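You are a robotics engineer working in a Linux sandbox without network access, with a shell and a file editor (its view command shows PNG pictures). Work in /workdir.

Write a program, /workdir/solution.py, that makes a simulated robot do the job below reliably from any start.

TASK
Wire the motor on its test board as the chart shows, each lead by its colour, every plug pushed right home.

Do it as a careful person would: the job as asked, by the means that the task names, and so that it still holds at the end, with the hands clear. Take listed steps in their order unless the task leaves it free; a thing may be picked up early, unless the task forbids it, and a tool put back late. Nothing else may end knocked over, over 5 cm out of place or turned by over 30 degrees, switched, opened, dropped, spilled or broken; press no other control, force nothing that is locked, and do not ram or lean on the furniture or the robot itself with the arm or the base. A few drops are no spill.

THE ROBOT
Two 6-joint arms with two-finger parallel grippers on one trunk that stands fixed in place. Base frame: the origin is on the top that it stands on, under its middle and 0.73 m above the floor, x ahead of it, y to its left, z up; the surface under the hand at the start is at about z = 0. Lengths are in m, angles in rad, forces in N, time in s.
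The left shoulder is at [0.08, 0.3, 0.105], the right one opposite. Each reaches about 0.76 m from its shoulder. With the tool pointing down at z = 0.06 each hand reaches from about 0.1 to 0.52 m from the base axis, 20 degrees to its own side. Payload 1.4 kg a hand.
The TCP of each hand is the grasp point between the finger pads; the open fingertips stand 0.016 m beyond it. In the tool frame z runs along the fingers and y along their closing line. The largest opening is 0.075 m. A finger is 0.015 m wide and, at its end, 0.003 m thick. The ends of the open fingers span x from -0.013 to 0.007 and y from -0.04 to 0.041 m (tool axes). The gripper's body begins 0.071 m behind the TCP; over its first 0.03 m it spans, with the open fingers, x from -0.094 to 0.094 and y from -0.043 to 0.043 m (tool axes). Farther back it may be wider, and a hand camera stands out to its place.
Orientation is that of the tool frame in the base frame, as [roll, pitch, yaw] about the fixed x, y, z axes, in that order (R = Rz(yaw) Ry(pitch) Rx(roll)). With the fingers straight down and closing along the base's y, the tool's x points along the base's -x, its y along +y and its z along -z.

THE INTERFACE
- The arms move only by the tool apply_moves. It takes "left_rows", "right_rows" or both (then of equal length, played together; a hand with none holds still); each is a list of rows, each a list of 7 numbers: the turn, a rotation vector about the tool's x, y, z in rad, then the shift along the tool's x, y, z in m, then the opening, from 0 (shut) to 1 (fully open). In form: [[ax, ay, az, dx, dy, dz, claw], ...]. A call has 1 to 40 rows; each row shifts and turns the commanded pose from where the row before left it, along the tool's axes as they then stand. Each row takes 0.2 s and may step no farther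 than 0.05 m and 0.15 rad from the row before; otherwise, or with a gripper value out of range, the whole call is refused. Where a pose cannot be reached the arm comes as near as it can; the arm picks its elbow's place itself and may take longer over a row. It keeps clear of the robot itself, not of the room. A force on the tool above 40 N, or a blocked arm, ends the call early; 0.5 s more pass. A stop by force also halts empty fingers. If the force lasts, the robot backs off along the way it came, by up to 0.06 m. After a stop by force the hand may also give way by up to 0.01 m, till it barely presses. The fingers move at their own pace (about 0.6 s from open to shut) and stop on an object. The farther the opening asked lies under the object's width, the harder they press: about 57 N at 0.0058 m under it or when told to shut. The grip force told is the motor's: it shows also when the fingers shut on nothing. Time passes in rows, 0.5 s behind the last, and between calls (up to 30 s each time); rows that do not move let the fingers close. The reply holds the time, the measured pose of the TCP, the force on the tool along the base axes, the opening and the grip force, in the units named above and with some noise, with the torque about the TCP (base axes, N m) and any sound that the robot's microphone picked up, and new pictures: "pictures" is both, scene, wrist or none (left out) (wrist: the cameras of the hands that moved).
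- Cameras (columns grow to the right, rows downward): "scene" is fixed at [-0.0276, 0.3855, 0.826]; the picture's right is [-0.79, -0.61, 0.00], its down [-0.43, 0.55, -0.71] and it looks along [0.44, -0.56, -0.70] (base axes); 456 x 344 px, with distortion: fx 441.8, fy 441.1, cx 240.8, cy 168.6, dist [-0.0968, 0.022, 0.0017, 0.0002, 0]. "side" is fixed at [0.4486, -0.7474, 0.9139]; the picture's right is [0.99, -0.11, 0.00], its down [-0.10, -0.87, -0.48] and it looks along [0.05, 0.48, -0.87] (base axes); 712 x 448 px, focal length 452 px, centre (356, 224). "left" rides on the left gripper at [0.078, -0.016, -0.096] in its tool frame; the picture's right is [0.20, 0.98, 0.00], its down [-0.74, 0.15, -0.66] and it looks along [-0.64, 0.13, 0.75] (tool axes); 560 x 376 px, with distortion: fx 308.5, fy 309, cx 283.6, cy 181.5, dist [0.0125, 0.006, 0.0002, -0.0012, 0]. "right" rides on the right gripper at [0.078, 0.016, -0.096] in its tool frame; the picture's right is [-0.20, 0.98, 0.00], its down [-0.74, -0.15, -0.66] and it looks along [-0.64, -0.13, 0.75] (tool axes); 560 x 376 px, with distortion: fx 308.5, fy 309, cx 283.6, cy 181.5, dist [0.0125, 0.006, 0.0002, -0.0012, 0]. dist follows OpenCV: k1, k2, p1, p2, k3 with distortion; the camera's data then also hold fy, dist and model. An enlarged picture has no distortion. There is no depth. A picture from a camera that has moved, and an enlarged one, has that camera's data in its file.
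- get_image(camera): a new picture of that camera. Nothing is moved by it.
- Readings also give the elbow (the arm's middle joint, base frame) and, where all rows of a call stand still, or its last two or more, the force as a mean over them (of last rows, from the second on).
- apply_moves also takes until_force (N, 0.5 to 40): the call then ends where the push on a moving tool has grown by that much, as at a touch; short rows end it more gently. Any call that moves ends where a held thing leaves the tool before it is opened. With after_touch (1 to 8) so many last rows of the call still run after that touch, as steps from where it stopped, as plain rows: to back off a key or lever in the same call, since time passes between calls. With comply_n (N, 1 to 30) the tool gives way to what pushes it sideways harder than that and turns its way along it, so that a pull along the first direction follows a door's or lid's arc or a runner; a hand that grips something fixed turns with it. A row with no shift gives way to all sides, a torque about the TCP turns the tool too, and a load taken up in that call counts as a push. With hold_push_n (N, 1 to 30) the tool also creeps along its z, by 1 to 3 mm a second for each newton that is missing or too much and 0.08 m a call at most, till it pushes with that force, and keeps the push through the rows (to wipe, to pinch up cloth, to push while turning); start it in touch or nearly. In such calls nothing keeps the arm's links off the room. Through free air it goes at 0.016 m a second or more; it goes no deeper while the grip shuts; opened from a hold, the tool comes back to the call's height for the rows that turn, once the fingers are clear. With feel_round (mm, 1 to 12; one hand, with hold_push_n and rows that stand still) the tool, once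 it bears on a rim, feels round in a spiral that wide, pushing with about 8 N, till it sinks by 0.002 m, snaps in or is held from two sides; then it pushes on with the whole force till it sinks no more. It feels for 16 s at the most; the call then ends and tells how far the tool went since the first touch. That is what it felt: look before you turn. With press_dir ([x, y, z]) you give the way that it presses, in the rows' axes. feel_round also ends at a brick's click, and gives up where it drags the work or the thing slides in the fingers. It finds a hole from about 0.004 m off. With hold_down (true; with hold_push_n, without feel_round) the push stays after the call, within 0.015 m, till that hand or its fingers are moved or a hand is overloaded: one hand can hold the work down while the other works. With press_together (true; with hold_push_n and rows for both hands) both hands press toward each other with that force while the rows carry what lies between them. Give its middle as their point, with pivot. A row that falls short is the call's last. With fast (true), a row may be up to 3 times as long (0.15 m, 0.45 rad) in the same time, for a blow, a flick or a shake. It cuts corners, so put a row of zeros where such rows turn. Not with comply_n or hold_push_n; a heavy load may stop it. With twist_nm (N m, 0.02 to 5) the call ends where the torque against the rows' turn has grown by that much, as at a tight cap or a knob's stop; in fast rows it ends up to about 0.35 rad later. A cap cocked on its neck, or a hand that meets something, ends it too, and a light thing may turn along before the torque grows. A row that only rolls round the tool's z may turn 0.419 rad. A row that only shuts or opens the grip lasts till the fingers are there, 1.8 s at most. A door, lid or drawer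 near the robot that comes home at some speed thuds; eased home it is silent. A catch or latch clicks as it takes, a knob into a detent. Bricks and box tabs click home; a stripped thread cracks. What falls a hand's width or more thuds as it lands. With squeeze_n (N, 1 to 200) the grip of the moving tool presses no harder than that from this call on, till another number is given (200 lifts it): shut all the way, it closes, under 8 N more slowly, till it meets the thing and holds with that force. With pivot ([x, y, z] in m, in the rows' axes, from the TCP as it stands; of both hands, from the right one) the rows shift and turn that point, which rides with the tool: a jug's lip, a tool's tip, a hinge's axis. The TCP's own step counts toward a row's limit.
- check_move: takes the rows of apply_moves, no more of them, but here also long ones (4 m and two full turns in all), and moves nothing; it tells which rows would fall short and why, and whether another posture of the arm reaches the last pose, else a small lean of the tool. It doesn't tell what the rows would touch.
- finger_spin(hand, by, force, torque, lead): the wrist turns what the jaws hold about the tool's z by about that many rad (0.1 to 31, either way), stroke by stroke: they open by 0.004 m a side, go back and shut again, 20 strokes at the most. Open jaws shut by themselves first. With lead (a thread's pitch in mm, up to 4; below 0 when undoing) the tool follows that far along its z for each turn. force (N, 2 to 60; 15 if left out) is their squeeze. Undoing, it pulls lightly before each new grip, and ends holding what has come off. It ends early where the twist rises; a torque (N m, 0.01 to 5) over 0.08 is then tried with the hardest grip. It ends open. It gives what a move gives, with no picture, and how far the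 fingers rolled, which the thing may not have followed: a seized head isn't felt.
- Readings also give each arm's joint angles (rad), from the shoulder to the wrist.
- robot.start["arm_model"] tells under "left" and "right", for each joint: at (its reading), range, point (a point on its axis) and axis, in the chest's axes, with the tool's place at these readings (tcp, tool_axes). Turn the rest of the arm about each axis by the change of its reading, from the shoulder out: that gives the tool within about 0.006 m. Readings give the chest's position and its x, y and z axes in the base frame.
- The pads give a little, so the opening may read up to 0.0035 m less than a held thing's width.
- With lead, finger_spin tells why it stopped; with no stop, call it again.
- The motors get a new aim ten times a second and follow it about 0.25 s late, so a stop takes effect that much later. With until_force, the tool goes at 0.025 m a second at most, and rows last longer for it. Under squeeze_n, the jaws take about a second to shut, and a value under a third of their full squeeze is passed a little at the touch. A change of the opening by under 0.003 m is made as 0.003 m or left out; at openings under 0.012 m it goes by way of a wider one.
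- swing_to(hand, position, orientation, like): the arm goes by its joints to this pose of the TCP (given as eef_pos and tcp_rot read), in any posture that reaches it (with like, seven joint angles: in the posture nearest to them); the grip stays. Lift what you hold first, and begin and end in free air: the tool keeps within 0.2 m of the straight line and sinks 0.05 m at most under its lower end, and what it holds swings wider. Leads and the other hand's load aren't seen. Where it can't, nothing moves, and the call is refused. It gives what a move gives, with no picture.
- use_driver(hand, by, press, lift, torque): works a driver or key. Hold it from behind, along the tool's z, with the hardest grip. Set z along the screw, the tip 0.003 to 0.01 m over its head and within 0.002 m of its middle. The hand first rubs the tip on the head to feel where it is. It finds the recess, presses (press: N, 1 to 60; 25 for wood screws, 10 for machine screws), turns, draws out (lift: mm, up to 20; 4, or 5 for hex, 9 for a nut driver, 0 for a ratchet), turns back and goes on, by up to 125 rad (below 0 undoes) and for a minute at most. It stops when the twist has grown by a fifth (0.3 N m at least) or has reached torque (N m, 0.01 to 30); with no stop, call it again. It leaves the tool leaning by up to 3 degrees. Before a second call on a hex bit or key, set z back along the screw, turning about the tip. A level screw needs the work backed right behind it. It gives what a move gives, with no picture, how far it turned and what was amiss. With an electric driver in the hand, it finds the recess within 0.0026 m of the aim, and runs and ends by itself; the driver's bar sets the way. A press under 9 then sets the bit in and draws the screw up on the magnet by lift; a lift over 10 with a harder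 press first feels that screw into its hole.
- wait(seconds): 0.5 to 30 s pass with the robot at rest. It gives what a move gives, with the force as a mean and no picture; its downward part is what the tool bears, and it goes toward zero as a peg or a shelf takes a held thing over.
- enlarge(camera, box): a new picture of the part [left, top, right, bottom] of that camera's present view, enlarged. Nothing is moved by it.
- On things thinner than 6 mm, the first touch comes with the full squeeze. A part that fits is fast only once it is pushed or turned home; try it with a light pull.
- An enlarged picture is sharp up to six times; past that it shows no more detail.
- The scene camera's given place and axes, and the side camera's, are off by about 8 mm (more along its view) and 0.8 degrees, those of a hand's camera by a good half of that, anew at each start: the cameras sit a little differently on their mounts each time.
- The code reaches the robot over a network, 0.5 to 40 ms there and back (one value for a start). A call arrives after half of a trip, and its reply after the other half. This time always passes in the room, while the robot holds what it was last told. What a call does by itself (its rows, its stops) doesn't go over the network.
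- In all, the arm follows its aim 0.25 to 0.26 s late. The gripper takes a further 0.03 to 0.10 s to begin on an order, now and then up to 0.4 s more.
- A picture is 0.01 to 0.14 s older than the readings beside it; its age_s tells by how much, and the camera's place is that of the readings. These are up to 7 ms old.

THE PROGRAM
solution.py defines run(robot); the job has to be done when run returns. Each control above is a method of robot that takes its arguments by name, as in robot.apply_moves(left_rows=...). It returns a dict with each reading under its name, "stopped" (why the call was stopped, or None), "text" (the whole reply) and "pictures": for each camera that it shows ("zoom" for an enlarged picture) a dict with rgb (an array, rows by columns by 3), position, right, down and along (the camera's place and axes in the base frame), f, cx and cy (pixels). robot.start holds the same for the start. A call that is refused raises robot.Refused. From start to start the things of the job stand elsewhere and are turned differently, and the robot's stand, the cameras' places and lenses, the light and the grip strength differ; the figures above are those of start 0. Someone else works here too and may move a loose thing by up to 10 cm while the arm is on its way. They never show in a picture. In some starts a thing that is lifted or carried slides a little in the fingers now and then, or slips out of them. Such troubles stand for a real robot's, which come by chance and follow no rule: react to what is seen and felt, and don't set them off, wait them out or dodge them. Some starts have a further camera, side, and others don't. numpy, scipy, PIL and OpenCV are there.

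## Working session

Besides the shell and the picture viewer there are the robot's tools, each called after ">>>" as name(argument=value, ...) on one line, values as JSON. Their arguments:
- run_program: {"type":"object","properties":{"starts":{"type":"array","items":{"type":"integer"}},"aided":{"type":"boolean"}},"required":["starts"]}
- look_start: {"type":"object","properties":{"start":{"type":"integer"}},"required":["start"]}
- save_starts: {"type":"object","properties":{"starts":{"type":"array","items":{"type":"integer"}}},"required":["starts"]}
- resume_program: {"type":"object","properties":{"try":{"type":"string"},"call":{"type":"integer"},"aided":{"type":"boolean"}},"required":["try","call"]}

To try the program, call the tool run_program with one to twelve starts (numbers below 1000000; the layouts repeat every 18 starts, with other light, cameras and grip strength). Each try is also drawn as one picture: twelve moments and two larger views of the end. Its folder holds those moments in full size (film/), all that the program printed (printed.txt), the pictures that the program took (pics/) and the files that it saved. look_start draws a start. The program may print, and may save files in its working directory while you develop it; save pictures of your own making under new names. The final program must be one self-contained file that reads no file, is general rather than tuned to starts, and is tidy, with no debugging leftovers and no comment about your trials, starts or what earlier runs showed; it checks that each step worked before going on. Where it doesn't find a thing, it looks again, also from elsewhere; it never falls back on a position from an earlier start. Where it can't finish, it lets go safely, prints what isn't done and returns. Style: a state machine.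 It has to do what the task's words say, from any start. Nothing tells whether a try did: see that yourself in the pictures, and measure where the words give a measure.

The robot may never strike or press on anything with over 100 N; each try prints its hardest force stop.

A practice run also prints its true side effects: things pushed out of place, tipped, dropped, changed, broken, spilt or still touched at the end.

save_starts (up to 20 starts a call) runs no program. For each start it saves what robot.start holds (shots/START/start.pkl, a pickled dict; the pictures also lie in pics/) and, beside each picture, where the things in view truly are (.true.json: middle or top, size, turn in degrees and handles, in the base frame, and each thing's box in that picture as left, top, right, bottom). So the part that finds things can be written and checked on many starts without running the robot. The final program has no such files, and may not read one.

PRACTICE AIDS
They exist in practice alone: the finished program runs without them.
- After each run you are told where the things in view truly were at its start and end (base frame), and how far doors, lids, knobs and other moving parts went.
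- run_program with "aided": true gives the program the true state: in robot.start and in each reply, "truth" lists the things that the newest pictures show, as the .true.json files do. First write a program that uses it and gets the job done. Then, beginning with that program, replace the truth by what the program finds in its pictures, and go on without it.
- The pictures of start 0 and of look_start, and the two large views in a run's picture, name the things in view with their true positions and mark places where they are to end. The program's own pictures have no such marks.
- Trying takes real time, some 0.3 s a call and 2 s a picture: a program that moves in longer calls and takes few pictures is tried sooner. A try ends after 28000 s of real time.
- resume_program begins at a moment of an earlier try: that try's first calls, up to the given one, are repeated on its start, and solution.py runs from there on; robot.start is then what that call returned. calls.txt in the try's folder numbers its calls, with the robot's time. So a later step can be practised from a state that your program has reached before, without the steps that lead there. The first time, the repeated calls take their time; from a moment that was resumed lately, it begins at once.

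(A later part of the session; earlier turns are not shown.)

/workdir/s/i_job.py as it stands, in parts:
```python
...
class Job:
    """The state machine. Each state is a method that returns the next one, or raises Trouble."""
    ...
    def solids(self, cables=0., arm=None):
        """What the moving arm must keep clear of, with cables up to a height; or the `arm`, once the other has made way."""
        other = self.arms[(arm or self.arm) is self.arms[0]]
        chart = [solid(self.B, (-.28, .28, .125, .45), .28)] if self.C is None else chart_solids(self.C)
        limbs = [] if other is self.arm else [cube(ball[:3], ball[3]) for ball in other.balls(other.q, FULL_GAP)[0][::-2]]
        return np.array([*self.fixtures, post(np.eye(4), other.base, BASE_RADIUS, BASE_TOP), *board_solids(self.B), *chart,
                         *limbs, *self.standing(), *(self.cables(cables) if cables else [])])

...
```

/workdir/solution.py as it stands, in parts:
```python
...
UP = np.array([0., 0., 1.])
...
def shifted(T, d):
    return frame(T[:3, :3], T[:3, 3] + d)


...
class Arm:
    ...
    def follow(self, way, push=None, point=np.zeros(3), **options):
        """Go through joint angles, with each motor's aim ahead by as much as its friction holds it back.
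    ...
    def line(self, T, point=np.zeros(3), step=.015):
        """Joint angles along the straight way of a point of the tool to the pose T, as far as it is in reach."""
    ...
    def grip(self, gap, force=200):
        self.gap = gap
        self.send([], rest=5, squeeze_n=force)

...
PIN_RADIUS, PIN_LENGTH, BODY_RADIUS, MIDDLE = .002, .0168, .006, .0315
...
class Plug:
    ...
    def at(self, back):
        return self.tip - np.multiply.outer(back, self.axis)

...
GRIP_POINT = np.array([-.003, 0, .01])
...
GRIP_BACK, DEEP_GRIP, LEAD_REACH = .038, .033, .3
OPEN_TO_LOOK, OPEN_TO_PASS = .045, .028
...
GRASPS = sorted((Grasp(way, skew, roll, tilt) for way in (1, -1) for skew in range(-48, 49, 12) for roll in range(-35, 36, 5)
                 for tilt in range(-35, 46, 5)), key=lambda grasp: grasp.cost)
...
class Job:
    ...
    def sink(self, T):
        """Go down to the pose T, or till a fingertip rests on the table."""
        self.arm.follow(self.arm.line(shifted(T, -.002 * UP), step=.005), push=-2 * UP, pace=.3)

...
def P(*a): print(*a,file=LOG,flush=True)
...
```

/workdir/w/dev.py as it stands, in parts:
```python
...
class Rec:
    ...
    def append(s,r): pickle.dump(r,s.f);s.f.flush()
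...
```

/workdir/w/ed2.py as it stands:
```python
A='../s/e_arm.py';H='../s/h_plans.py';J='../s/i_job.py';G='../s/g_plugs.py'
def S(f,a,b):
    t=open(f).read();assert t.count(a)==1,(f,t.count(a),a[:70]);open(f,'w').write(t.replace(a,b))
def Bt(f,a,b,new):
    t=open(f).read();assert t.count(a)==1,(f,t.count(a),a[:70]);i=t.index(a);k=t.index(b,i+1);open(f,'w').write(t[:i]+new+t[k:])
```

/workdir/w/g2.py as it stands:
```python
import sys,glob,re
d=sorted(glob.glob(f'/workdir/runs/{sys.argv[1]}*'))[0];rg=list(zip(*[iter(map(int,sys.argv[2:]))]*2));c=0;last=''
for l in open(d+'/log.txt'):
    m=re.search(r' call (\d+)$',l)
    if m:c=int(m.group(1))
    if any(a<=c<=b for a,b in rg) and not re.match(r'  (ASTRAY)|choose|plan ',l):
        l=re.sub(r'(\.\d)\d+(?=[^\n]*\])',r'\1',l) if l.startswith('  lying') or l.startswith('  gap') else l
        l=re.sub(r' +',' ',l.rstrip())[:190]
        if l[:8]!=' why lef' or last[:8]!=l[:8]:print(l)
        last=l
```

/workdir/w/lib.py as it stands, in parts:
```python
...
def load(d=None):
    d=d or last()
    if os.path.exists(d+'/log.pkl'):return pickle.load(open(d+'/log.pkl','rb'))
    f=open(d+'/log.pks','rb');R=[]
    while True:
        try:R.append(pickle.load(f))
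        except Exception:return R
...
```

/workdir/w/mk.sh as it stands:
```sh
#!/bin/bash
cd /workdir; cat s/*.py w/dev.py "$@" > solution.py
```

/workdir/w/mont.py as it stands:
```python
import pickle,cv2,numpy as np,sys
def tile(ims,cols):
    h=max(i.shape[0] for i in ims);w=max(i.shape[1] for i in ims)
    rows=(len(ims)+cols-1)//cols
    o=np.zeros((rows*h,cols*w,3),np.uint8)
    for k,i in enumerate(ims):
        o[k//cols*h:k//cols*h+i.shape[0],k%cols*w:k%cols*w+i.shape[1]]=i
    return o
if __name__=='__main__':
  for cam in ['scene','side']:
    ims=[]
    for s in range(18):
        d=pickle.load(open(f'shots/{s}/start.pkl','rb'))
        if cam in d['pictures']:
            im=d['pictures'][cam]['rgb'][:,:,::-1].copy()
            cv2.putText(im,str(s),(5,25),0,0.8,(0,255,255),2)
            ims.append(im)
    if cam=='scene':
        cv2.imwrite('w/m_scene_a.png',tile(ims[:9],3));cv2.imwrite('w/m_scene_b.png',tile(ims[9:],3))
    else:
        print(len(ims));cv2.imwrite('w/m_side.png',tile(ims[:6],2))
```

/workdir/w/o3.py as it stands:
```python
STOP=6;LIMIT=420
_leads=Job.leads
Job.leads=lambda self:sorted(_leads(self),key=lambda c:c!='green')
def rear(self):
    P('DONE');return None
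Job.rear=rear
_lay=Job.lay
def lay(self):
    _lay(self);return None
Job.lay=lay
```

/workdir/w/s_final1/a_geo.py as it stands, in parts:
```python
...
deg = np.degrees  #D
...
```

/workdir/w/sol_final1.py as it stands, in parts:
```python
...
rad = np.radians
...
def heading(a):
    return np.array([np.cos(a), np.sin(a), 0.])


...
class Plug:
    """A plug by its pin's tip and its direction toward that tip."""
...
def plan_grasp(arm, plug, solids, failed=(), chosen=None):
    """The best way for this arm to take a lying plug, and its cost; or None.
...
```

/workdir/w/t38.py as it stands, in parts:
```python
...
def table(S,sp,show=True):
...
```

>>> run_program(starts=[216,0,18,36,54])

```text
start 216: the program ran to its end; ended at 220 s after 133 calls; force stops 0; side effects: none; picture: runs/064_start216/film.png
truly, at the start (base frame, m): brown lead middle [0.694, -0.322, 0.002]; brown plug middle [0.597, -0.26, 0.006], turned 55.0 degrees; brown plug middle [0.621, -0.233, 0.006], turned 50.0 degrees; blue lead middle [0.467, -0.482, 0.002]; blue plug middle [0.357, -0.451, 0.006], turned 67.0 degrees; blue plug middle [0.372, -0.418, 0.006], turned 67.0 degrees; green lead middle [0.72, -0.214, 0.002]; green plug middle [0.657, -0.118, 0.006], turned 30.0 degrees; green plug middle [0.69, -0.103, 0.006], turned 26.0 degrees; red lead middle [0.623, -0.364, 0.002]; red plug middle [0.53, -0.297, 0.006], turned 117.0 degrees; red plug middle [0.555, -0.272, 0.006], turned -141.0 degrees; white lead middle [0.555, -0.437, 0.002]; white plug middle [0.476, -0.354, 0.006], turned 41.0 degrees; white plug middle [0.505, -0.334, 0.006], turned 37.0 degrees; motor test board middle [0.353, -0.159, 0.048], turned -47.0 degrees
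truly, at the end (base frame, m): brown lead middle [0.694, -0.322, 0.002]; brown plug middle [0.597, -0.26, 0.006], turned 52.0 degrees; brown plug middle [0.621, -0.234, 0.006], turned -132.0 degrees; blue lead middle [0.467, -0.482, 0.002]; blue plug middle [0.357, -0.451, 0.006], turned 67.0 degrees; blue plug middle [0.372, -0.418, 0.006], turned 67.0 degrees; green lead middle [0.597, -0.326, 0.008]; green plug middle [0.436, -0.378, 0.007], turned -138.0 degrees; green plug middle [0.67, -0.17, 0.007], turned 108.0 degrees; red lead middle [0.623, -0.364, 0.002]; red plug middle [0.53, -0.297, 0.006], turned 60.0 degrees; red plug middle [0.556, -0.272, 0.006], turned -145.0 degrees; white lead middle [0.555, -0.437, 0.002]; white plug middle [0.476, -0.354, 0.006], turned 35.0 degrees; white plug middle [0.505, -0.334, 0.006], turned 39.0 degrees; motor test board middle [0.353, -0.159, 0.048], turned -47.0 degrees
Trouble in seek: no loose green plug is seen
Not done: the brown lead is not plugged into L.
Not done: the brown lead is not plugged into U1.
Not done: the blue lead is not plugged into N.
Not done: the blue lead is not plugged into U2.
Not done: the green lead is not plugged into PE.
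Not done: the green lead is not plugged into E.
Not done: the red lead is not plugged into Z1.
Not done: the red lead is not plugged into C1.
Not done: the white lead is not plugged into Z2.
Not done: the white lead is not plugged into C2.

start 0: the program ran to its end; ended at 144 s after 102 calls; force stops 0; side effects: none; picture: runs/064_start0/film.png
truly, at the start (base frame, m): brown lead middle [0.694, -0.322, 0.002]; brown plug middle [0.597, -0.26, 0.006], turned 55.0 degrees; brown plug middle [0.621, -0.233, 0.006], turned 50.0 degrees; blue lead middle [0.467, -0.482, 0.002]; blue plug middle [0.357, -0.451, 0.006], turned 67.0 degrees; blue plug middle [0.372, -0.418, 0.006], turned 67.0 degrees; green lead middle [0.72, -0.214, 0.002]; green plug middle [0.657, -0.118, 0.006], turned 30.0 degrees; green plug middle [0.69, -0.103, 0.006], turned 26.0 degrees; red lead middle [0.623, -0.364, 0.002]; red plug middle [0.53, -0.297, 0.006], turned 117.0 degrees; red plug middle [0.555, -0.272, 0.006], turned -141.0 degrees; white lead middle [0.555, -0.437, 0.002]; white plug middle [0.476, -0.354, 0.006], turned 41.0 degrees; white plug middle [0.505, -0.334, 0.006], turned 37.0 degrees; motor test board middle [0.353, -0.159, 0.048], turned -47.0 degrees
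truly, at the end (base frame, m): brown lead middle [0.694, -0.322, 0.002]; brown plug middle [0.597, -0.26, 0.006], turned 55.0 degrees; brown plug middle [0.62, -0.234, 0.006], turned -132.0 degrees; blue lead middle [0.467, -0.482, 0.002]; blue plug middle [0.357, -0.451, 0.006], turned 67.0 degrees; blue plug middle [0.372, -0.418, 0.006], turned 67.0 degrees; green lead middle [0.598, -0.326, 0.008]; green plug middle [0.437, -0.378, 0.007], turned -130.0 degrees; green plug middle [0.667, -0.168, 0.006], turned 122.0 degrees; red lead middle [0.623, -0.364, 0.002]; red plug middle [0.53, -0.297, 0.006], turned 52.0 degrees; red plug middle [0.556, -0.272, 0.006], turned -146.0 degrees; white lead middle [0.555, -0.437, 0.002]; white plug middle [0.476, -0.353, 0.006], turned 35.0 degrees; white plug middle [0.505, -0.334, 0.006], turned 39.0 degrees; motor test board middle [0.353, -0.159, 0.048], turned -47.0 degrees
Not done: the brown lead is not plugged into L.
Not done: the brown lead is not plugged into U1.
Not done: the blue lead is not plugged into U2.
Not done: the blue lead is not plugged into N.
Not done: the green lead is not plugged into PE.
Not done: the green lead is not plugged into E.
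Not done: the red lead is not plugged into Z1.
Not done: the red lead is not plugged into C1.
Not done: the white lead is not plugged into Z2.
Not done: the white lead is not plugged into C2.

start 18: the program ran to its end; ended at 110 s after 82 calls; force stops 0; side effects: none; picture: runs/064_start18/film.png
truly, at the start (base frame, m): brown lead middle [0.694, -0.322, 0.002]; brown plug middle [0.597, -0.26, 0.006], turned 55.0 degrees; brown plug middle [0.621, -0.233, 0.006], turned 50.0 degrees; blue lead middle [0.467, -0.482, 0.002]; blue plug middle [0.357, -0.451, 0.006], turned 67.0 degrees; blue plug middle [0.372, -0.418, 0.006], turned 67.0 degrees; green lead middle [0.72, -0.214, 0.002]; green plug middle [0.657, -0.118, 0.006], turned 30.0 degrees; red lead middle [0.623, -0.364, 0.002]; red plug middle [0.53, -0.297, 0.006], turned 117.0 degrees; red plug middle [0.555, -0.272, 0.006], turned -141.0 degrees; white lead middle [0.555, -0.437, 0.002]; white plug middle [0.476, -0.354, 0.006], turned 41.0 degrees; white plug middle [0.505, -0.334, 0.006], turned 37.0 degrees; motor test board middle [0.353, -0.159, 0.048], turned -47.0 degrees; wiring chart middle [0.481, 0.08, 0.133], turned -37.0 degrees
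truly, at the end (base frame, m): brown lead middle [0.694, -0.322, 0.002]; brown plug middle [0.597, -0.26, 0.006], turned 53.0 degrees; brown plug middle [0.62, -0.234, 0.006], turned -132.0 degrees; blue lead middle [0.467, -0.482, 0.002]; blue plug middle [0.357, -0.451, 0.006], turned 67.0 degrees; blue plug middle [0.372, -0.418, 0.006], turned 67.0 degrees; green lead middle [0.598, -0.325, 0.008]; green plug middle [0.437, -0.378, 0.007], turned -142.0 degrees; green plug middle [0.667, -0.169, 0.007], turned 115.0 degrees; red lead middle [0.623, -0.364, 0.002]; red plug middle [0.53, -0.297, 0.006], turned 65.0 degrees; red plug middle [0.556, -0.272, 0.006], turned -147.0 degrees; white lead middle [0.555, -0.437, 0.002]; white plug middle [0.476, -0.354, 0.006], turned 35.0 degrees; white plug middle [0.505, -0.334, 0.006], turned 40.0 degrees; motor test board middle [0.353, -0.159, 0.048], turned -47.0 degrees
Not done: the brown lead is not plugged into L.
Not done: the brown lead is not plugged into U1.
Not done: the blue lead is not plugged into N.
Not done: the blue lead is not plugged into U2.
Not done: the green lead is not plugged into PE.
Not done: the green lead is not plugged into E.
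Not done: the red lead is not plugged into Z1.
Not done: the red lead is not plugged into C1.
Not done: the white lead is not plugged into Z2.
Not done: the white lead is not plugged into C2.

start 36: the program ran to its end; ended at 159 s after 122 calls; force stops 0; side effects: none; picture: runs/064_start36/film.png
truly, at the start (base frame, m): brown lead middle [0.694, -0.322, 0.002]; brown plug middle [0.597, -0.26, 0.006], turned 55.0 degrees; brown plug middle [0.621, -0.233, 0.006], turned 50.0 degrees; blue lead middle [0.467, -0.482, 0.002]; blue plug middle [0.357, -0.451, 0.006], turned 67.0 degrees; blue plug middle [0.372, -0.418, 0.006], turned 67.0 degrees; green lead middle [0.72, -0.214, 0.002]; green plug middle [0.657, -0.118, 0.006], turned 30.0 degrees; green plug middle [0.69, -0.103, 0.006], turned 26.0 degrees; red lead middle [0.623, -0.364, 0.002]; red plug middle [0.53, -0.297, 0.006], turned 117.0 degrees; red plug middle [0.555, -0.272, 0.006], turned -141.0 degrees; white lead middle [0.555, -0.437, 0.002]; white plug middle [0.476, -0.354, 0.006], turned 41.0 degrees; white plug middle [0.505, -0.334, 0.006], turned 37.0 degrees; motor test board middle [0.353, -0.159, 0.048], turned -47.0 degrees
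truly, at the end (base frame, m): brown lead middle [0.694, -0.322, 0.002]; brown plug middle [0.597, -0.26, 0.006], turned 55.0 degrees; brown plug middle [0.62, -0.234, 0.006], turned -133.0 degrees; blue lead middle [0.467, -0.482, 0.002]; blue plug middle [0.357, -0.451, 0.006], turned 67.0 degrees; blue plug middle [0.372, -0.418, 0.006], turned 67.0 degrees; green lead middle [0.591, -0.323, 0.008]; green plug middle [0.427, -0.377, 0.007], turned -129.0 degrees; green plug middle [0.67, -0.165, 0.006], turned 109.0 degrees; red lead middle [0.623, -0.364, 0.002]; red plug middle [0.53, -0.297, 0.006], turned 117.0 degrees; red plug middle [0.555, -0.272, 0.006], turned -138.0 degrees; white lead middle [0.555, -0.437, 0.002]; white plug middle [0.477, -0.353, 0.006], turned 35.0 degrees; white plug middle [0.505, -0.334, 0.006], turned 37.0 degrees; motor test board middle [0.353, -0.159, 0.048], turned -47.0 degrees
Trouble in pick: the grip missed the plug
Not done: the brown lead is not plugged into U1.
Not done: the brown lead is not plugged into L.
Not done: the blue lead is not plugged into N.
Not done: the blue lead is not plugged into U2.
Not done: the green lead is not plugged into PE.
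Not done: the green lead is not plugged into E.
Not done: the red lead is not plugged into Z1.
Not done: the red lead is not plugged into C1.
Not done: the white lead is not plugged into Z2.
Not done: the white lead is not plugged into C2.

start 54: the program ran to its end; ended at 156 s after 106 calls; force stops 0; side effects: none; picture: runs/064_start54/film.png
truly, at the start (base frame, m): brown lead middle [0.694, -0.322, 0.002]; brown plug middle [0.597, -0.26, 0.006], turned 55.0 degrees; brown plug middle [0.621, -0.233, 0.006], turned 50.0 degrees; blue lead middle [0.467, -0.482, 0.002]; blue plug middle [0.357, -0.451, 0.006], turned 67.0 degrees; blue plug middle [0.372, -0.418, 0.006], turned 67.0 degrees; green lead middle [0.72, -0.214, 0.002]; green plug middle [0.657, -0.118, 0.006], turned 30.0 degrees; green plug middle [0.69, -0.103, 0.006], turned 26.0 degrees; red lead middle [0.623, -0.364, 0.002]; red plug middle [0.53, -0.297, 0.006], turned 117.0 degrees; red plug middle [0.555, -0.272, 0.006], turned -141.0 degrees; white lead middle [0.555, -0.437, 0.002]; white plug middle [0.476, -0.354, 0.006], turned 41.0 degrees; white plug middle [0.505, -0.334, 0.006], turned 37.0 degrees; motor test board middle [0.353, -0.159, 0.048], turned -47.0 degrees
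truly, at the end (base frame, m): brown lead middle [0.694, -0.322, 0.002]; brown plug middle [0.597, -0.26, 0.006], turned 51.0 degrees; brown plug middle [0.619, -0.234, 0.006], turned -133.0 degrees; blue lead middle [0.467, -0.482, 0.002]; blue plug middle [0.357, -0.451, 0.006], turned 67.0 degrees; blue plug middle [0.372, -0.418, 0.006], turned 67.0 degrees; green lead middle [0.59, -0.317, 0.009]; green plug middle [0.426, -0.379, 0.008], turned -124.0 degrees; green plug middle [0.67, -0.159, 0.006], turned 145.0 degrees; red lead middle [0.623, -0.364, 0.002]; red plug middle [0.53, -0.297, 0.006], turned 63.0 degrees; red plug middle [0.555, -0.272, 0.006], turned -137.0 degrees; white lead middle [0.555, -0.437, 0.002]; white plug middle [0.477, -0.354, 0.006], turned 35.0 degrees; white plug middle [0.505, -0.334, 0.006], turned 38.0 degrees; motor test board middle [0.353, -0.159, 0.048], turned -47.0 degrees
Not done: the brown lead is not plugged into L.
Not done: the brown lead is not plugged into U1.
Not done: the blue lead is not plugged into N.
Not done: the blue lead is not plugged into U2.
Not done: the green lead is not plugged into PE.
Not done: the green lead is not plugged into E.
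Not done: the red lead is not plugged into Z1.
Not done: the red lead is not plugged into C1.
Not done: the white lead is not plugged into Z2.
Not done: the white lead is not plugged into C2.
```

```bash
cd /workdir; for s in 216 0 18 36 54; do echo == $s; python3 w/g2.py 064_start$s 0 500 | grep -v -E '^(find_b|cal|read_ch|chart)'; done; python3 w/f.py 064_start36 narrow,picked 4 .6
```

```text
== 216
seek green E call 38
TROUBLE no loose green plug is seen
seek green E call 75
 plan right [0.18 0.243 0.006] 157 1.73 1 [-24. -20. -25.] 143
approach green E call 93
 lying True [0.9 3.0 0. ] 3 1.9 fit [ 1.3 0.3 -5.4] [1.8 1.7] 0.82
pick green E call 98
 lying True [-2.4 3.4 5.4] 0 1.9 fit [ 1.5 0.4 -4.9] [0.6 0.6] 0.77
 gap 0.0 [ 1.3 4.8 -8.2] 0.035 -6.7
 narrow 0.0299 [-6.5 -3.286 -7.571] -5.8 [-2.5, -0.8, 3.8]
 narrow 0.0245 [-5.264 -9.005 -6.985] -5.2 [3.5, -0.4, 4.8]
 narrow 0.0194 [-5.096 -5.073 -5.583] -5.5 [4.0, 1.3, 3.7]
 narrow 0.0153 [-4.387 -3.744 -3.975] -6.1 [-3.2, 0.5, 3.0]
 grip 0.0099 [-6.449 -6.707 10.111] 77
lay green E call 125
 laid [ 0.21 -0.09 0.006] 0
cpu 54.982696012
== 0
seek green E call 35
 plan right [0.18 0.247 0.006] 157 1.85 1 [-36. -15. -25.] 150
approach green E call 56
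 lying True [-1.8 2.9 0. ] 4 1.9 fit [ 0.8 -0.2 -4.3 ] [0.2 3.5] 0.64
pick green E call 60
 lying True [-1.0 0.5 4.3 ] 0 2.0 fit [ 0.6 -0.2 -3.5] [-0.4 0.5] 0.63
 gap 0.0 [ 2.4 5.4 -7.2] 0.035 -7.3
 narrow 0.035 [-1.215 3.076 -6.581] -4.7 [-4.9, -3.5, 5.6]
 narrow 0.0296 [-5.455 -9.192 -5.613] -5.1 [0.4, -0.6, 5.1]
 narrow 0.0247 [-5.567 -5.167 -4.215] -5.6 [0.4, 0.4, 6.4]
 narrow 0.0205 [-5.282 -4.129 -3.207] -5.9 [-0.6, 0.1, 6.6]
 narrow 0.0156 [-6.065 -2.685 -3.879] -4.3 [2.5, 0.9, 2.8]
 grip 0.0095 [-7.019 -8.238 11.149] 80
lay green E call 94
 laid [ 0.21 -0.09 0.006] 0
cpu 36.619194072
== 18
seek green E call 35
 plan right [0.178 0.242 0.006] 159 1.98 1 [-36. -15. -25.] 150
approach green E call 38
 lying True [ 1.7 4.6 -0. ] 1 2.0 fit [ 1.6 0.1 -10.4] [0.7 2.0 ] 0.7
pick green E call 44
 lying True [-1.9 1.1 10.4] -1 2.0 fit [ 1.7 -0.3 -10.0] [1.4 0.4] 0.58
 gap 0.0 [ 4.0 3.3 -7.8] 0.034 -6.5
 narrow 0.0357 [ 1.593 1.977 -6.694] -11.2 [-5.0, -3.4, 5.9]
 narrow 0.0307 [ 0.898 1.775 -5.379] -11.7 [-3.1, -5.0, 10.8]
 narrow 0.0256 [ 0.781 1.469 -4.491] -11.7 [-4.8, -4.9, 11.8]
 narrow 0.0206 [-7.167 -6.868 -4.088] -11.6 [-2.7, -0.7, 2.1]
 narrow 0.0154 [-7.032 -3.943 -3.086] -11.7 [-0.9, 0.0, 4.1]
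 grip 0.0097 [-8.619 -7.583 8.757] 79
lay green E call 74
 laid [ 0.21 -0.09 0.006] 0
cpu 27.671296622
== 36
seek green E call 38
 plan right [0.177 0.245 0.006] 160 1.71 1 [-36. -15. -25.] 150
approach green E call 50
 lying True [1.9 2.3 0. ] 0 1.8 fit [ 0.7 -1.0 -3.8] [1.0 0.2] 0.64
pick green E call 54
 lying True [ 0.1 -0.6 3.8] -2 1.8 fit [ 0.4 0.8 -3.6] [2.3 1.0 ] 0.8
 gap 0.0 [ 5.2 4.1 -7.8] 0.035 -7.1
 narrow 0.0304 [ 2.475 3.988 -6.685] -5.0 [-8.0, -3.6, 7.2]
 narrow 0.0246 [ 1.498 3.273 -5.289] -5.2 [-6.3, -4.5, 9.2]
 narrow 0.0195 [ 1.317 3.434 -3.631] -5.8 [-6.1, -5.8, 9.6]
 narrow 0.0148 [ 0.489 3.475 -3.189] -5.3 [-4.8, -3.8, 7.0]
 grip 0.0 [ -4.396 -12.781 12.019] 78
TROUBLE the grip missed the plug
open_up green E call 82
seek green E call 85
 plan right [0.18 0.254 0.006] 151 1.7 1 [ 12. -35. -5.] 224
approach green E call 92
 lying True [1.9 8.8 0. ] 0 1.8 fit [ 1.6 -0.5 -2.5] [3.4 0.6 ] 0.74
pick green E call 96
 lying True [-1.9 1.1 2.5] -3 1.8 fit [ 1.7 -0.5 -3.3] [3.0 0.5] 0.75
 gap 0.0 [ 5.0 4.3 -5.7] 0.023 -6.8
 narrow 0.0152 [ 4.723 4.083 -3.278] -5.3 [-6.3, -4.6, 9.0]
 grip 0.0094 [-2.675 -5.768 10.845] 76
lay green E call 114
 laid [ 0.21 -0.09 0.006] 0
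cpu 40.154262391
== 54
seek green E call 38
 plan right [0.18 0.239 0.006] 155 1.8 1 [-24. -20. -25.] 143
approach green E call 63
 lying True [2.5 9.4 0. ] 5 2.0 fit [ 1.6 0.5 -5.5] [ 0.3 -0.5] 0.73
pick green E call 67
 lying True [-0.5 0.6 5.5] 0 2.0 fit [ 1.4 0.1 -4.7] [0.5 1.0] 0.77
 gap 0.0 [ 0.9 5.6 -7.8] 0.034 -7.2
 narrow 0.0304 [ 0.675 4.729 -6.202] -6.6 [-7.1, -5.2, 8.1]
 narrow 0.0253 [ 0.594 4.338 -4.888] -6.8 [-6.2, -4.4, 9.8]
 narrow 0.0205 [-0.62 3.249 -3.851] -6.9 [-3.3, -4.5, 8.7]
 narrow 0.0154 [-0.529 3.266 -2.841] -6.9 [-1.9, -4.4, 10.0]
 grip 0.0103 [-3.252 -4.987 10.818] 77
lay green E call 98
 laid [ 0.21 -0.09 0.006] 0
cpu 40.724412076
/workdir/runs/064_start36 7
```

View /workdir/w/a.png

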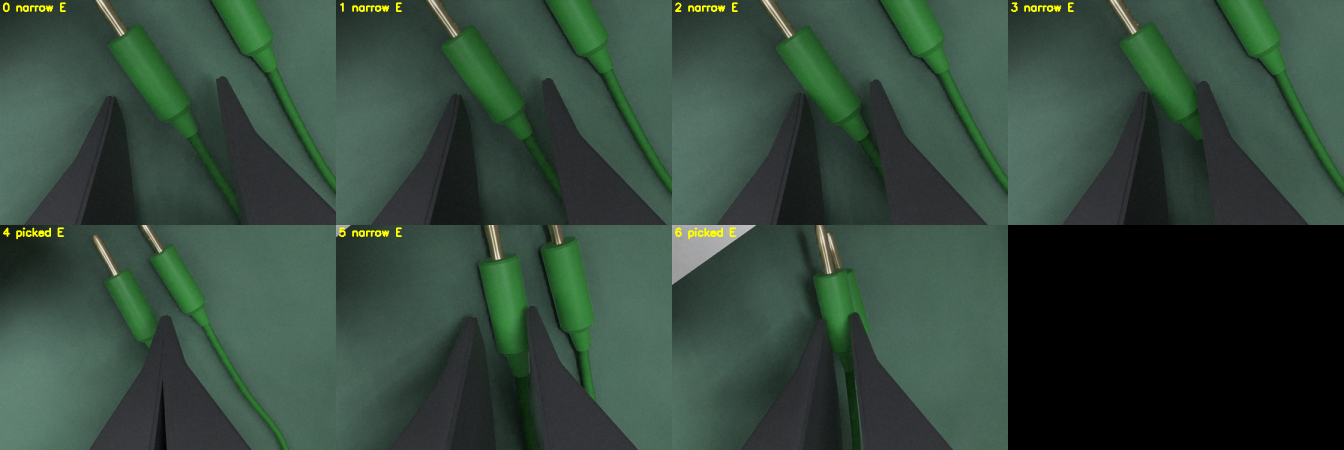

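```bash
cd /workdir; cat > w/e.py <<'EOF'
from ed2 import *
S(J,'''        self.sink(T)
        P('  gap',''','''        arm.follow(arm.line(shifted(T, -.002 * UP), step=.005), push=-2 * UP, pace=.3)
        P('  gap',''')
S(J,'''    def sink(self, T):
        """Go down to the pose T, or till a fingertip rests on the table."""
        self.arm.follow(self.arm.line(shifted(T, -.002 * UP), step=.005), push=-2 * UP, pace=.3)

''','')
S(J,'''            arm.gap = max(arm.gap - .005, .0125)
            self.sink(T)
''','''            arm.grip(max(arm.gap - .005, .0125))
''')
S(H,'''        self.gap = OPEN_TO_PASS +''','''        self.back = GRIP_BACK if self.square else MIDDLE
        self.gap = OPEN_TO_PASS +''')
S(H,'''plug.at(GRIP_BACK) - R @ GRIP_POINT)


GRASPS''','''plug.at(self.back) - R @ GRIP_POINT)


GRASPS''')
EOF
cd w && python3 e.py; cd ..; bash w/mk.sh w/o3.py; python3 -c "import ast;ast.parse(open('solution.py').read())"
```

```text
(no output)
```

>>> run_program(starts=[216,0,18,36,54])

```text
start 216: the program ran to its end; ended at 172 s after 107 calls; force stops 0; side effects: none; picture: runs/065_start216/film.png
truly, at the start (base frame, m): brown lead middle [0.694, -0.322, 0.002]; brown plug middle [0.597, -0.26, 0.006], turned 55.0 degrees; brown plug middle [0.621, -0.233, 0.006], turned 50.0 degrees; blue lead middle [0.467, -0.482, 0.002]; blue plug middle [0.357, -0.451, 0.006], turned 67.0 degrees; blue plug middle [0.372, -0.418, 0.006], turned 67.0 degrees; green lead middle [0.72, -0.214, 0.002]; green plug middle [0.657, -0.118, 0.006], turned 30.0 degrees; green plug middle [0.69, -0.103, 0.006], turned 26.0 degrees; red lead middle [0.623, -0.364, 0.002]; red plug middle [0.53, -0.297, 0.006], turned 117.0 degrees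; red plug middle [0.555, -0.272, 0.006], turned -141.0 degrees; white lead middle [0.555, -0.437, 0.002]; white plug middle [0.476, -0.354, 0.006], turned 41.0 degrees; white plug middle [0.505, -0.334, 0.006], turned 37.0 degrees; motor test board middle [0.353, -0.159, 0.048], turned -47.0 degrees
truly, at the end (base frame, m): brown lead middle [0.694, -0.322, 0.002]; brown plug middle [0.597, -0.26, 0.006], turned 54.0 degrees; brown plug middle [0.62, -0.234, 0.006], turned -132.0 degrees; blue lead middle [0.467, -0.482, 0.002]; blue plug middle [0.357, -0.451, 0.006], turned 67.0 degrees; blue plug middle [0.372, -0.418, 0.006], turned 67.0 degrees; green lead middle [0.594, -0.324, 0.008]; green plug middle [0.431, -0.376, 0.007], turned -132.0 degrees; green plug middle [0.668, -0.168, 0.006], turned 96.0 degrees; red lead middle [0.623, -0.364, 0.002]; red plug middle [0.53, -0.297, 0.006], turned 117.0 degrees; red plug middle [0.555, -0.272, 0.006], turned -139.0 degrees; white lead middle [0.555, -0.437, 0.002]; white plug middle [0.476, -0.354, 0.006], turned 35.0 degrees; white plug middle [0.505, -0.334, 0.006], turned 37.0 degrees; motor test board middle [0.353, -0.159, 0.048], turned -47.0 degrees
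Not done: the brown lead is not plugged into L.
Not done: the brown lead is not plugged into U1.
Not done: the blue lead is not plugged into N.
Not done: the blue lead is not plugged into U2.
Not done: the green lead is not plugged into PE.
Not done: the green lead is not plugged into E.
Not done: the red lead is not plugged into Z1.
Not done: the red lead is not plugged into C1.
Not done: the white lead is not plugged into Z2.
Not done: the white lead is not plugged into C2.

start 0: the program ran to its end; ended at 137 s after 88 calls; force stops 0; side effects: none; picture: runs/065_start0/film.png
truly, at the start (base frame, m): brown lead middle [0.694, -0.322, 0.002]; brown plug middle [0.597, -0.26, 0.006], turned 55.0 degrees; brown plug middle [0.621, -0.233, 0.006], turned 50.0 degrees; blue lead middle [0.467, -0.482, 0.002]; blue plug middle [0.357, -0.451, 0.006], turned 67.0 degrees; blue plug middle [0.372, -0.418, 0.006], turned 67.0 degrees; green lead middle [0.72, -0.214, 0.002]; green plug middle [0.657, -0.118, 0.006], turned 30.0 degrees; green plug middle [0.69, -0.103, 0.006], turned 26.0 degrees; red lead middle [0.623, -0.364, 0.002]; red plug middle [0.53, -0.297, 0.006], turned 117.0 degrees; red plug middle [0.555, -0.272, 0.006], turned -141.0 degrees; white lead middle [0.555, -0.437, 0.002]; white plug middle [0.476, -0.354, 0.006], turned 41.0 degrees; white plug middle [0.505, -0.334, 0.006], turned 37.0 degrees; motor test board middle [0.353, -0.159, 0.048], turned -47.0 degrees
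truly, at the end (base frame, m): brown lead middle [0.694, -0.322, 0.002]; brown plug middle [0.597, -0.26, 0.006], turned 51.0 degrees; brown plug middle [0.62, -0.235, 0.006], turned -133.0 degrees; blue lead middle [0.467, -0.482, 0.002]; blue plug middle [0.357, -0.451, 0.006], turned 67.0 degrees; blue plug middle [0.372, -0.418, 0.006], turned 67.0 degrees; green lead middle [0.591, -0.319, 0.009]; green plug middle [0.428, -0.375, 0.008], turned -132.0 degrees; green plug middle [0.669, -0.162, 0.006], turned 135.0 degrees; red lead middle [0.623, -0.364, 0.002]; red plug middle [0.53, -0.297, 0.006], turned 57.0 degrees; red plug middle [0.555, -0.272, 0.006], turned -137.0 degrees; white lead middle [0.555, -0.437, 0.002]; white plug middle [0.477, -0.353, 0.006], turned 35.0 degrees; white plug middle [0.505, -0.334, 0.006], turned 38.0 degrees; motor test board middle [0.353, -0.159, 0.048], turned -47.0 degrees
Not done: the brown lead is not plugged into L.
Not done: the brown lead is not plugged into U1.
Not done: the blue lead is not plugged into N.
Not done: the blue lead is not plugged into U2.
Not done: the green lead is not plugged into PE.
Not done: the green lead is not plugged into E.
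Not done: the red lead is not plugged into Z1.
Not done: the red lead is not plugged into C1.
Not done: the white lead is not plugged into Z2.
Not done: the white lead is not plugged into C2.

start 18: the program ran to its end; ended at 116 s after 84 calls; force stops 0; side effects: none; picture: runs/065_start18/film.png
truly, at the start (base frame, m): brown lead middle [0.694, -0.322, 0.002]; brown plug middle [0.597, -0.26, 0.006], turned 55.0 degrees; brown plug middle [0.621, -0.233, 0.006], turned 50.0 degrees; blue lead middle [0.467, -0.482, 0.002]; blue plug middle [0.357, -0.451, 0.006], turned 67.0 degrees; blue plug middle [0.372, -0.418, 0.006], turned 67.0 degrees; green lead middle [0.72, -0.214, 0.002]; green plug middle [0.657, -0.118, 0.006], turned 30.0 degrees; red lead middle [0.623, -0.364, 0.002]; red plug middle [0.53, -0.297, 0.006], turned 117.0 degrees; red plug middle [0.555, -0.272, 0.006], turned -141.0 degrees; white lead middle [0.555, -0.437, 0.002]; white plug middle [0.476, -0.354, 0.006], turned 41.0 degrees; white plug middle [0.505, -0.334, 0.006], turned 37.0 degrees; motor test board middle [0.353, -0.159, 0.048], turned -47.0 degrees; wiring chart middle [0.481, 0.08, 0.133], turned -37.0 degrees
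truly, at the end (base frame, m): brown lead middle [0.694, -0.322, 0.002]; brown plug middle [0.597, -0.26, 0.006], turned 51.0 degrees; brown plug middle [0.62, -0.234, 0.006], turned -132.0 degrees; blue lead middle [0.467, -0.482, 0.002]; blue plug middle [0.357, -0.451, 0.006], turned 67.0 degrees; blue plug middle [0.372, -0.418, 0.006], turned 67.0 degrees; green lead middle [0.597, -0.322, 0.008]; green plug middle [0.436, -0.379, 0.007], turned -129.0 degrees; green plug middle [0.668, -0.165, 0.006], turned 135.0 degrees; red lead middle [0.623, -0.364, 0.002]; red plug middle [0.53, -0.297, 0.006], turned 53.0 degrees; red plug middle [0.555, -0.272, 0.006], turned -141.0 degrees; white lead middle [0.555, -0.437, 0.002]; white plug middle [0.477, -0.354, 0.006], turned 35.0 degrees; white plug middle [0.505, -0.334, 0.006], turned 38.0 degrees; motor test board middle [0.353, -0.159, 0.048], turned -47.0 degrees
Not done: the brown lead is not plugged into L.
Not done: the brown lead is not plugged into U1.
Not done: the blue lead is not plugged into N.
Not done: the blue lead is not plugged into U2.
Not done: the green lead is not plugged into PE.
Not done: the green lead is not plugged into E.
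Not done: the red lead is not plugged into Z1.
Not done: the red lead is not plugged into C1.
Not done: the white lead is not plugged into Z2.
Not done: the white lead is not plugged into C2.

start 36: the program ran to its end; ended at 184 s after 106 calls; force stops 0; side effects: none; picture: runs/065_start36/film.png
truly, at the start (base frame, m): brown lead middle [0.694, -0.322, 0.002]; brown plug middle [0.597, -0.26, 0.006], turned 55.0 degrees; brown plug middle [0.621, -0.233, 0.006], turned 50.0 degrees; blue lead middle [0.467, -0.482, 0.002]; blue plug middle [0.357, -0.451, 0.006], turned 67.0 degrees; blue plug middle [0.372, -0.418, 0.006], turned 67.0 degrees; green lead middle [0.72, -0.214, 0.002]; green plug middle [0.657, -0.118, 0.006], turned 30.0 degrees; green plug middle [0.69, -0.103, 0.006], turned 26.0 degrees; red lead middle [0.623, -0.364, 0.002]; red plug middle [0.53, -0.297, 0.006], turned 117.0 degrees; red plug middle [0.555, -0.272, 0.006], turned -141.0 degrees; white lead middle [0.555, -0.437, 0.002]; white plug middle [0.476, -0.354, 0.006], turned 41.0 degrees; white plug middle [0.505, -0.334, 0.006], turned 37.0 degrees; motor test board middle [0.353, -0.159, 0.048], turned -47.0 degrees
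truly, at the end (base frame, m): brown lead middle [0.694, -0.322, 0.002]; brown plug middle [0.597, -0.26, 0.006], turned 55.0 degrees; brown plug middle [0.62, -0.234, 0.006], turned -132.0 degrees; blue lead middle [0.467, -0.482, 0.002]; blue plug middle [0.357, -0.451, 0.006], turned 67.0 degrees; blue plug middle [0.372, -0.418, 0.006], turned 67.0 degrees; green lead middle [0.594, -0.326, 0.008]; green plug middle [0.432, -0.377, 0.007], turned -136.0 degrees; green plug middle [0.667, -0.17, 0.006], turned 91.0 degrees; red lead middle [0.623, -0.364, 0.002]; red plug middle [0.53, -0.297, 0.006], turned 51.0 degrees; red plug middle [0.555, -0.272, 0.006], turned -139.0 degrees; white lead middle [0.555, -0.437, 0.002]; white plug middle [0.476, -0.353, 0.006], turned 35.0 degrees; white plug middle [0.505, -0.334, 0.006], turned 39.0 degrees; motor test board middle [0.353, -0.159, 0.048], turned -47.0 degrees
Not done: the brown lead is not plugged into U1.
Not done: the brown lead is not plugged into L.
Not done: the blue lead is not plugged into N.
Not done: the blue lead is not plugged into U2.
Not done: the green lead is not plugged into PE.
Not done: the green lead is not plugged into E.
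Not done: the red lead is not plugged into Z1.
Not done: the red lead is not plugged into C1.
Not done: the white lead is not plugged into Z2.
Not done: the white lead is not plugged into C2.

start 54: the program ran to its end; ended at 155 s after 107 calls; force stops 0; side effects: none; picture: runs/065_start54/film.png
truly, at the start (base frame, m): brown lead middle [0.694, -0.322, 0.002]; brown plug middle [0.597, -0.26, 0.006], turned 55.0 degrees; brown plug middle [0.621, -0.233, 0.006], turned 50.0 degrees; blue lead middle [0.467, -0.482, 0.002]; blue plug middle [0.357, -0.451, 0.006], turned 67.0 degrees; blue plug middle [0.372, -0.418, 0.006], turned 67.0 degrees; green lead middle [0.72, -0.214, 0.002]; green plug middle [0.657, -0.118, 0.006], turned 30.0 degrees; green plug middle [0.69, -0.103, 0.006], turned 26.0 degrees; red lead middle [0.623, -0.364, 0.002]; red plug middle [0.53, -0.297, 0.006], turned 117.0 degrees; red plug middle [0.555, -0.272, 0.006], turned -141.0 degrees; white lead middle [0.555, -0.437, 0.002]; white plug middle [0.476, -0.354, 0.006], turned 41.0 degrees; white plug middle [0.505, -0.334, 0.006], turned 37.0 degrees; motor test board middle [0.353, -0.159, 0.048], turned -47.0 degrees
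truly, at the end (base frame, m): brown lead middle [0.694, -0.322, 0.002]; brown plug middle [0.597, -0.26, 0.006], turned 53.0 degrees; brown plug middle [0.621, -0.234, 0.006], turned -131.0 degrees; blue lead middle [0.467, -0.482, 0.002]; blue plug middle [0.357, -0.451, 0.006], turned 67.0 degrees; blue plug middle [0.372, -0.418, 0.006], turned 67.0 degrees; green lead middle [0.609, -0.343, 0.007]; green plug middle [0.453, -0.399, 0.007], turned 176.0 degrees; green plug middle [0.666, -0.185, 0.007], turned 83.0 degrees; red lead middle [0.623, -0.364, 0.002]; red plug middle [0.53, -0.297, 0.006], turned -176.0 degrees; red plug middle [0.555, -0.272, 0.006], turned -140.0 degrees; white lead middle [0.555, -0.437, 0.002]; white plug middle [0.476, -0.354, 0.006], turned 31.0 degrees; white plug middle [0.505, -0.334, 0.006], turned 37.0 degrees; motor test board middle [0.353, -0.159, 0.048], turned -47.0 degrees
Not done: the brown lead is not plugged into L.
Not done: the brown lead is not plugged into U1.
Not done: the blue lead is not plugged into N.
Not done: the blue lead is not plugged into U2.
Not done: the green lead is not plugged into E.
Not done: the green lead is not plugged into PE.
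Not done: the red lead is not plugged into Z1.
Not done: the red lead is not plugged into C1.
Not done: the white lead is not plugged into Z2.
Not done: the white lead is not plugged into C2.
```

```bash
cd /workdir; for s in 216 0 18 36 54; do echo == $s; python3 w/g2.py 065_start$s 0 500 | grep -v -E '^(find_b|cal|read_ch|chart|cpu|approach|pick| lying)'; done
```

```text
== 216
seek green E call 38
 plan right [0.176 0.252 0.006] 158 1.89 1 [-24. -25. -25.] 183
 gap 0.0 [ 2.1 6.3 -7.4 ] 0.035 -7.3
 narrow 0.0299 [ 1.667 5.718 -6.274] -6.1 [-4.4, -2.8, 3.8]
 narrow 0.0252 [ 0.877 5.541 -5.433] -5.9 [-4.7, -2.4, 4.4]
 narrow 0.0201 [ 0.984 5.547 -4.53 ] -5.8 [-3.0, -2.3, 6.4]
 narrow 0.015 [-0.131 4.458 -3.701] -5.6 [-1.0, -1.0, 2.0]
 grip 0.0102 [-7.272 -1.487 13.418] 78
lay green E call 99
 laid [ 0.21 -0.09 0.006] 0
== 0
seek green E call 35
 plan right [0.183 0.243 0.006] 159 1.78 1 [-36. -15. -25.] 150
 gap 0.0 [ 1.7 6.1 -7.7] 0.034 -7.1
 narrow 0.03 [ 1.441 5.707 -6.646] -6.7 [-5.2, -2.9, 4.3]
 narrow 0.0251 [ 1.347 5.824 -5.528] -6.8 [-5.2, -3.0, 4.2]
 narrow 0.0201 [ 1.261 5.64 -4.707] -6.6 [-4.9, -2.4, 3.8]
 narrow 0.0148 [-1.066 1.736 -3.959] -6.3 [-1.7, -1.2, 1.8]
 grip 0.0103 [-8.623 -1.242 11.745] 77
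lay green E call 80
 laid [ 0.21 -0.09 0.006] 0
== 18
seek green E call 34
 plan right [0.179 0.242 0.006] 159 1.96 1 [-36. -15. -25.] 150
 gap 0.0 [ 3.3 6.2 -8.3] 0.033 -6.1
 narrow 0.0297 [ 2.716 6.098 -7.409] -10.8 [-5.5, -3.3, 6.0]
 narrow 0.0248 [ 2.333 6.21 -6.389] -10.8 [-5.4, -2.4, 5.2]
 narrow 0.0199 [ 1.851 6.019 -5.465] -10.7 [-4.2, -2.8, 6.1]
 narrow 0.0149 [-2.051 1.968 -4.617] -10.6 [-0.5, -0.4, 2.9]
 grip 0.0095 [-9.403 -3.579 12.889] 79
lay green E call 76
 laid [ 0.21 -0.09 0.006] 0
== 36
seek green E call 38
 plan right [0.179 0.249 0.006] 160 1.71 1 [-24. -25. -25.] 183
 gap 0.0 [ 3.7 6.4 -8.1] 0.035 -6.4
 narrow 0.0304 [ 3.201 6.146 -7.054] -4.2 [-6.6, -3.7, 6.1]
 narrow 0.0246 [ 2.711 5.761 -5.934] -4.2 [-5.4, -3.5, 4.7]
 narrow 0.0195 [ 2.617 5.458 -4.839] -4.2 [-5.2, -3.8, 5.4]
 narrow 0.0144 [ 0.273 3.774 -4.014] -4.0 [-2.3, -0.8, 1.6]
 grip 0.0094 [-8.37 -1.69 13.734] 79
lay green E call 97
 laid [ 0.21 -0.09 0.006] 0
== 54
seek green E call 38
 plan right [0.188 0.249 0.006] 153 1.62 1 [-24. -20. -25.] 143
 gap 0.0 [ 4.7 6.6 -7.9] 0.035 -6.6
 narrow 0.0304 [ 4.465 6.263 -7.065] -5.2 [-5.8, -3.9, 5.8]
 narrow 0.0255 [ 4.172 6.362 -6.061] -5.2 [-6.0, -3.3, 5.5]
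 narrow 0.0196 [ 3.29 5.678 -4.719] -5.3 [-5.4, -2.5, 4.0]
 narrow 0.0145 [ 0.498 2.764 -3.759] -5.3 [-3.3, -0.4, 2.8]
 grip 0.0103 [-9.795 -0.209 12.183] 78
lay green E call 98
 laid [ 0.24 -0.09 0.006] 0
```

```bash
cd /workdir; cat > w/t96.py <<'EOF'
from lib import *
import pickle
P=lambda *a:None
R=[r for r in load('/workdir/runs/065_start216') if r['tag']=='lying'];r=R[-1]
class Rb: start=pickle.load(open('/workdir/shots/0/start.pkl','rb'));Refused=Exception
job=Job(Rb);job.B,job.C=r['B'],r['C'];job.arm=job.worker=arm=job.arms[1];arm.mount=r['mount']
sol=job.solids()
for brg in (100,112,130):
  print('bearing',brg)
  for y in (-.09,-.12,-.16,-.22,-.3):
    row=[]
    for x in (.64,.66,.68,.70,.72,.74):
        ax=heading(rad(brg));pl=Plug(np.array([x,y,.006])+MIDDLE*ax,ax)
        g,c=plan_grasp(arm,pl,sol)
        row.append(f'{c:4.0f} '+(f'{g.way:+d},{deg(g.skew):3.0f},{deg(g.roll):3.0f},{deg(g.tilt):3.0f}' if g else ' '*14))
    print(y,' | '.join(row))
EOF
cd w; time python3 t96.py
```

```text
bearing 100
-0.09  303 +1, 24,-35,-10 |  254 +1,  0,-35,-20 |  inf                |  inf                |  inf                |  inf               
-0.12  125 +1,-12,-20,-20 |  161 +1,-24,-15,-30 |  206 +1,-24,-20,-30 |  266 +1,-24,-30,-25 |  263 +1,-24,-35,-20 |  inf               
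-0.16  118 +1,-12,-20,-10 |  132 +1,-24,-20,-10 |  166 +1,-24,-25,-10 |  199 +1,-24,-30,-10 |  232 +1,-24,-35,-10 |  353 +1, 36,-35, 45
-0.22   79 -1, 12,-15,-15 |  129 +1,-24,-20, -5 |  162 +1,-24,-25, -5 |  195 +1,-24,-30, -5 |  215 +1, 48,-20, 45 |  272 +1, 48,-25, 45
-0.3   69 +1, 12,-15, 20 |   80 +1, 12,-15, 35 |  150 +1,-36,-20,-15 |  175 +1, 24,-20, 40 |  193 +1, 36,-20, 45 |  237 +1, 36,-25, 45
bearing 112
-0.09  282 +1, 12,-35,-10 |  268 +1,-12,-35,-20 |  inf                |  inf                |  inf                |  inf               
-0.12  139 +1,-24,-20,-20 |  183 +1,-24,-25,-25 |  226 +1,-12,-35,-20 |  290 +1,-36,-30,-25 |  286 +1,-36,-35,-20 |  inf               
-0.16  132 +1,-24,-20,-10 |  147 +1,-36,-20,-10 |  180 +1,-36,-25,-10 |  213 +1,-36,-30,-10 |  253 +1,-36,-35,-15 |  339 +1, 24,-35, 45
-0.22   68 -1,  0,-15,-20 |   82 -1, 12,-15,-20 |  160 -1, 12,-20,-20 |  182 +1, 36,-15, 40 |  200 +1, 48,-15, 45 |  237 +1, 36,-25, 45
-0.3   58 -1,  0,-15, -5 |   66 +1,  0,-15, 35 |  143 +1,  0,-20, 35 |  161 +1, 12,-20, 40 |  179 +1, 24,-20, 45 |  212 +1, 24,-25, 45
bearing 130
-0.09  254 +1, 12,-35,  5 |  254 +1,-24,-35,-20 |  315 +1, 48,-30, 35 |  inf                |  inf                |  inf               
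-0.12  162 +1, 12,-25, 15 |  172 +1,-48,-20,-25 |  197 +1, 48,-15, 40 |  254 +1, 48,-20, 45 |  410 -1,-48,-35, 40 |  inf               
-0.16   76 +1, 12,-15, 30 |  157 +1, 24,-10, 35 |  172 +1, 24,-20, 35 |  190 +1, 36,-20, 40 |  215 +1, 48,-20, 45 |  314 +1,  0,-35, 45
-0.22   56 -1,  0, -5,-25 |   66 +1,  0,-15, 35 |   80 +1, 12,-15, 35 |  149 -1,  0,-20,-25 |  171 +1, 24,-15, 45 |  212 +1, 24,-25, 45
-0.3   50 +1,  0, -5, 35 |   58 +1,  0,-10, 35 |   66 +1,  0,-15, 35 |  142 +1,  0,-15, 45 |  150 +1,  0,-20, 45 |  198 +1, 12,-25, 45
real	0m55.340s
user	0m48.888s
sys	0m0.203s
```

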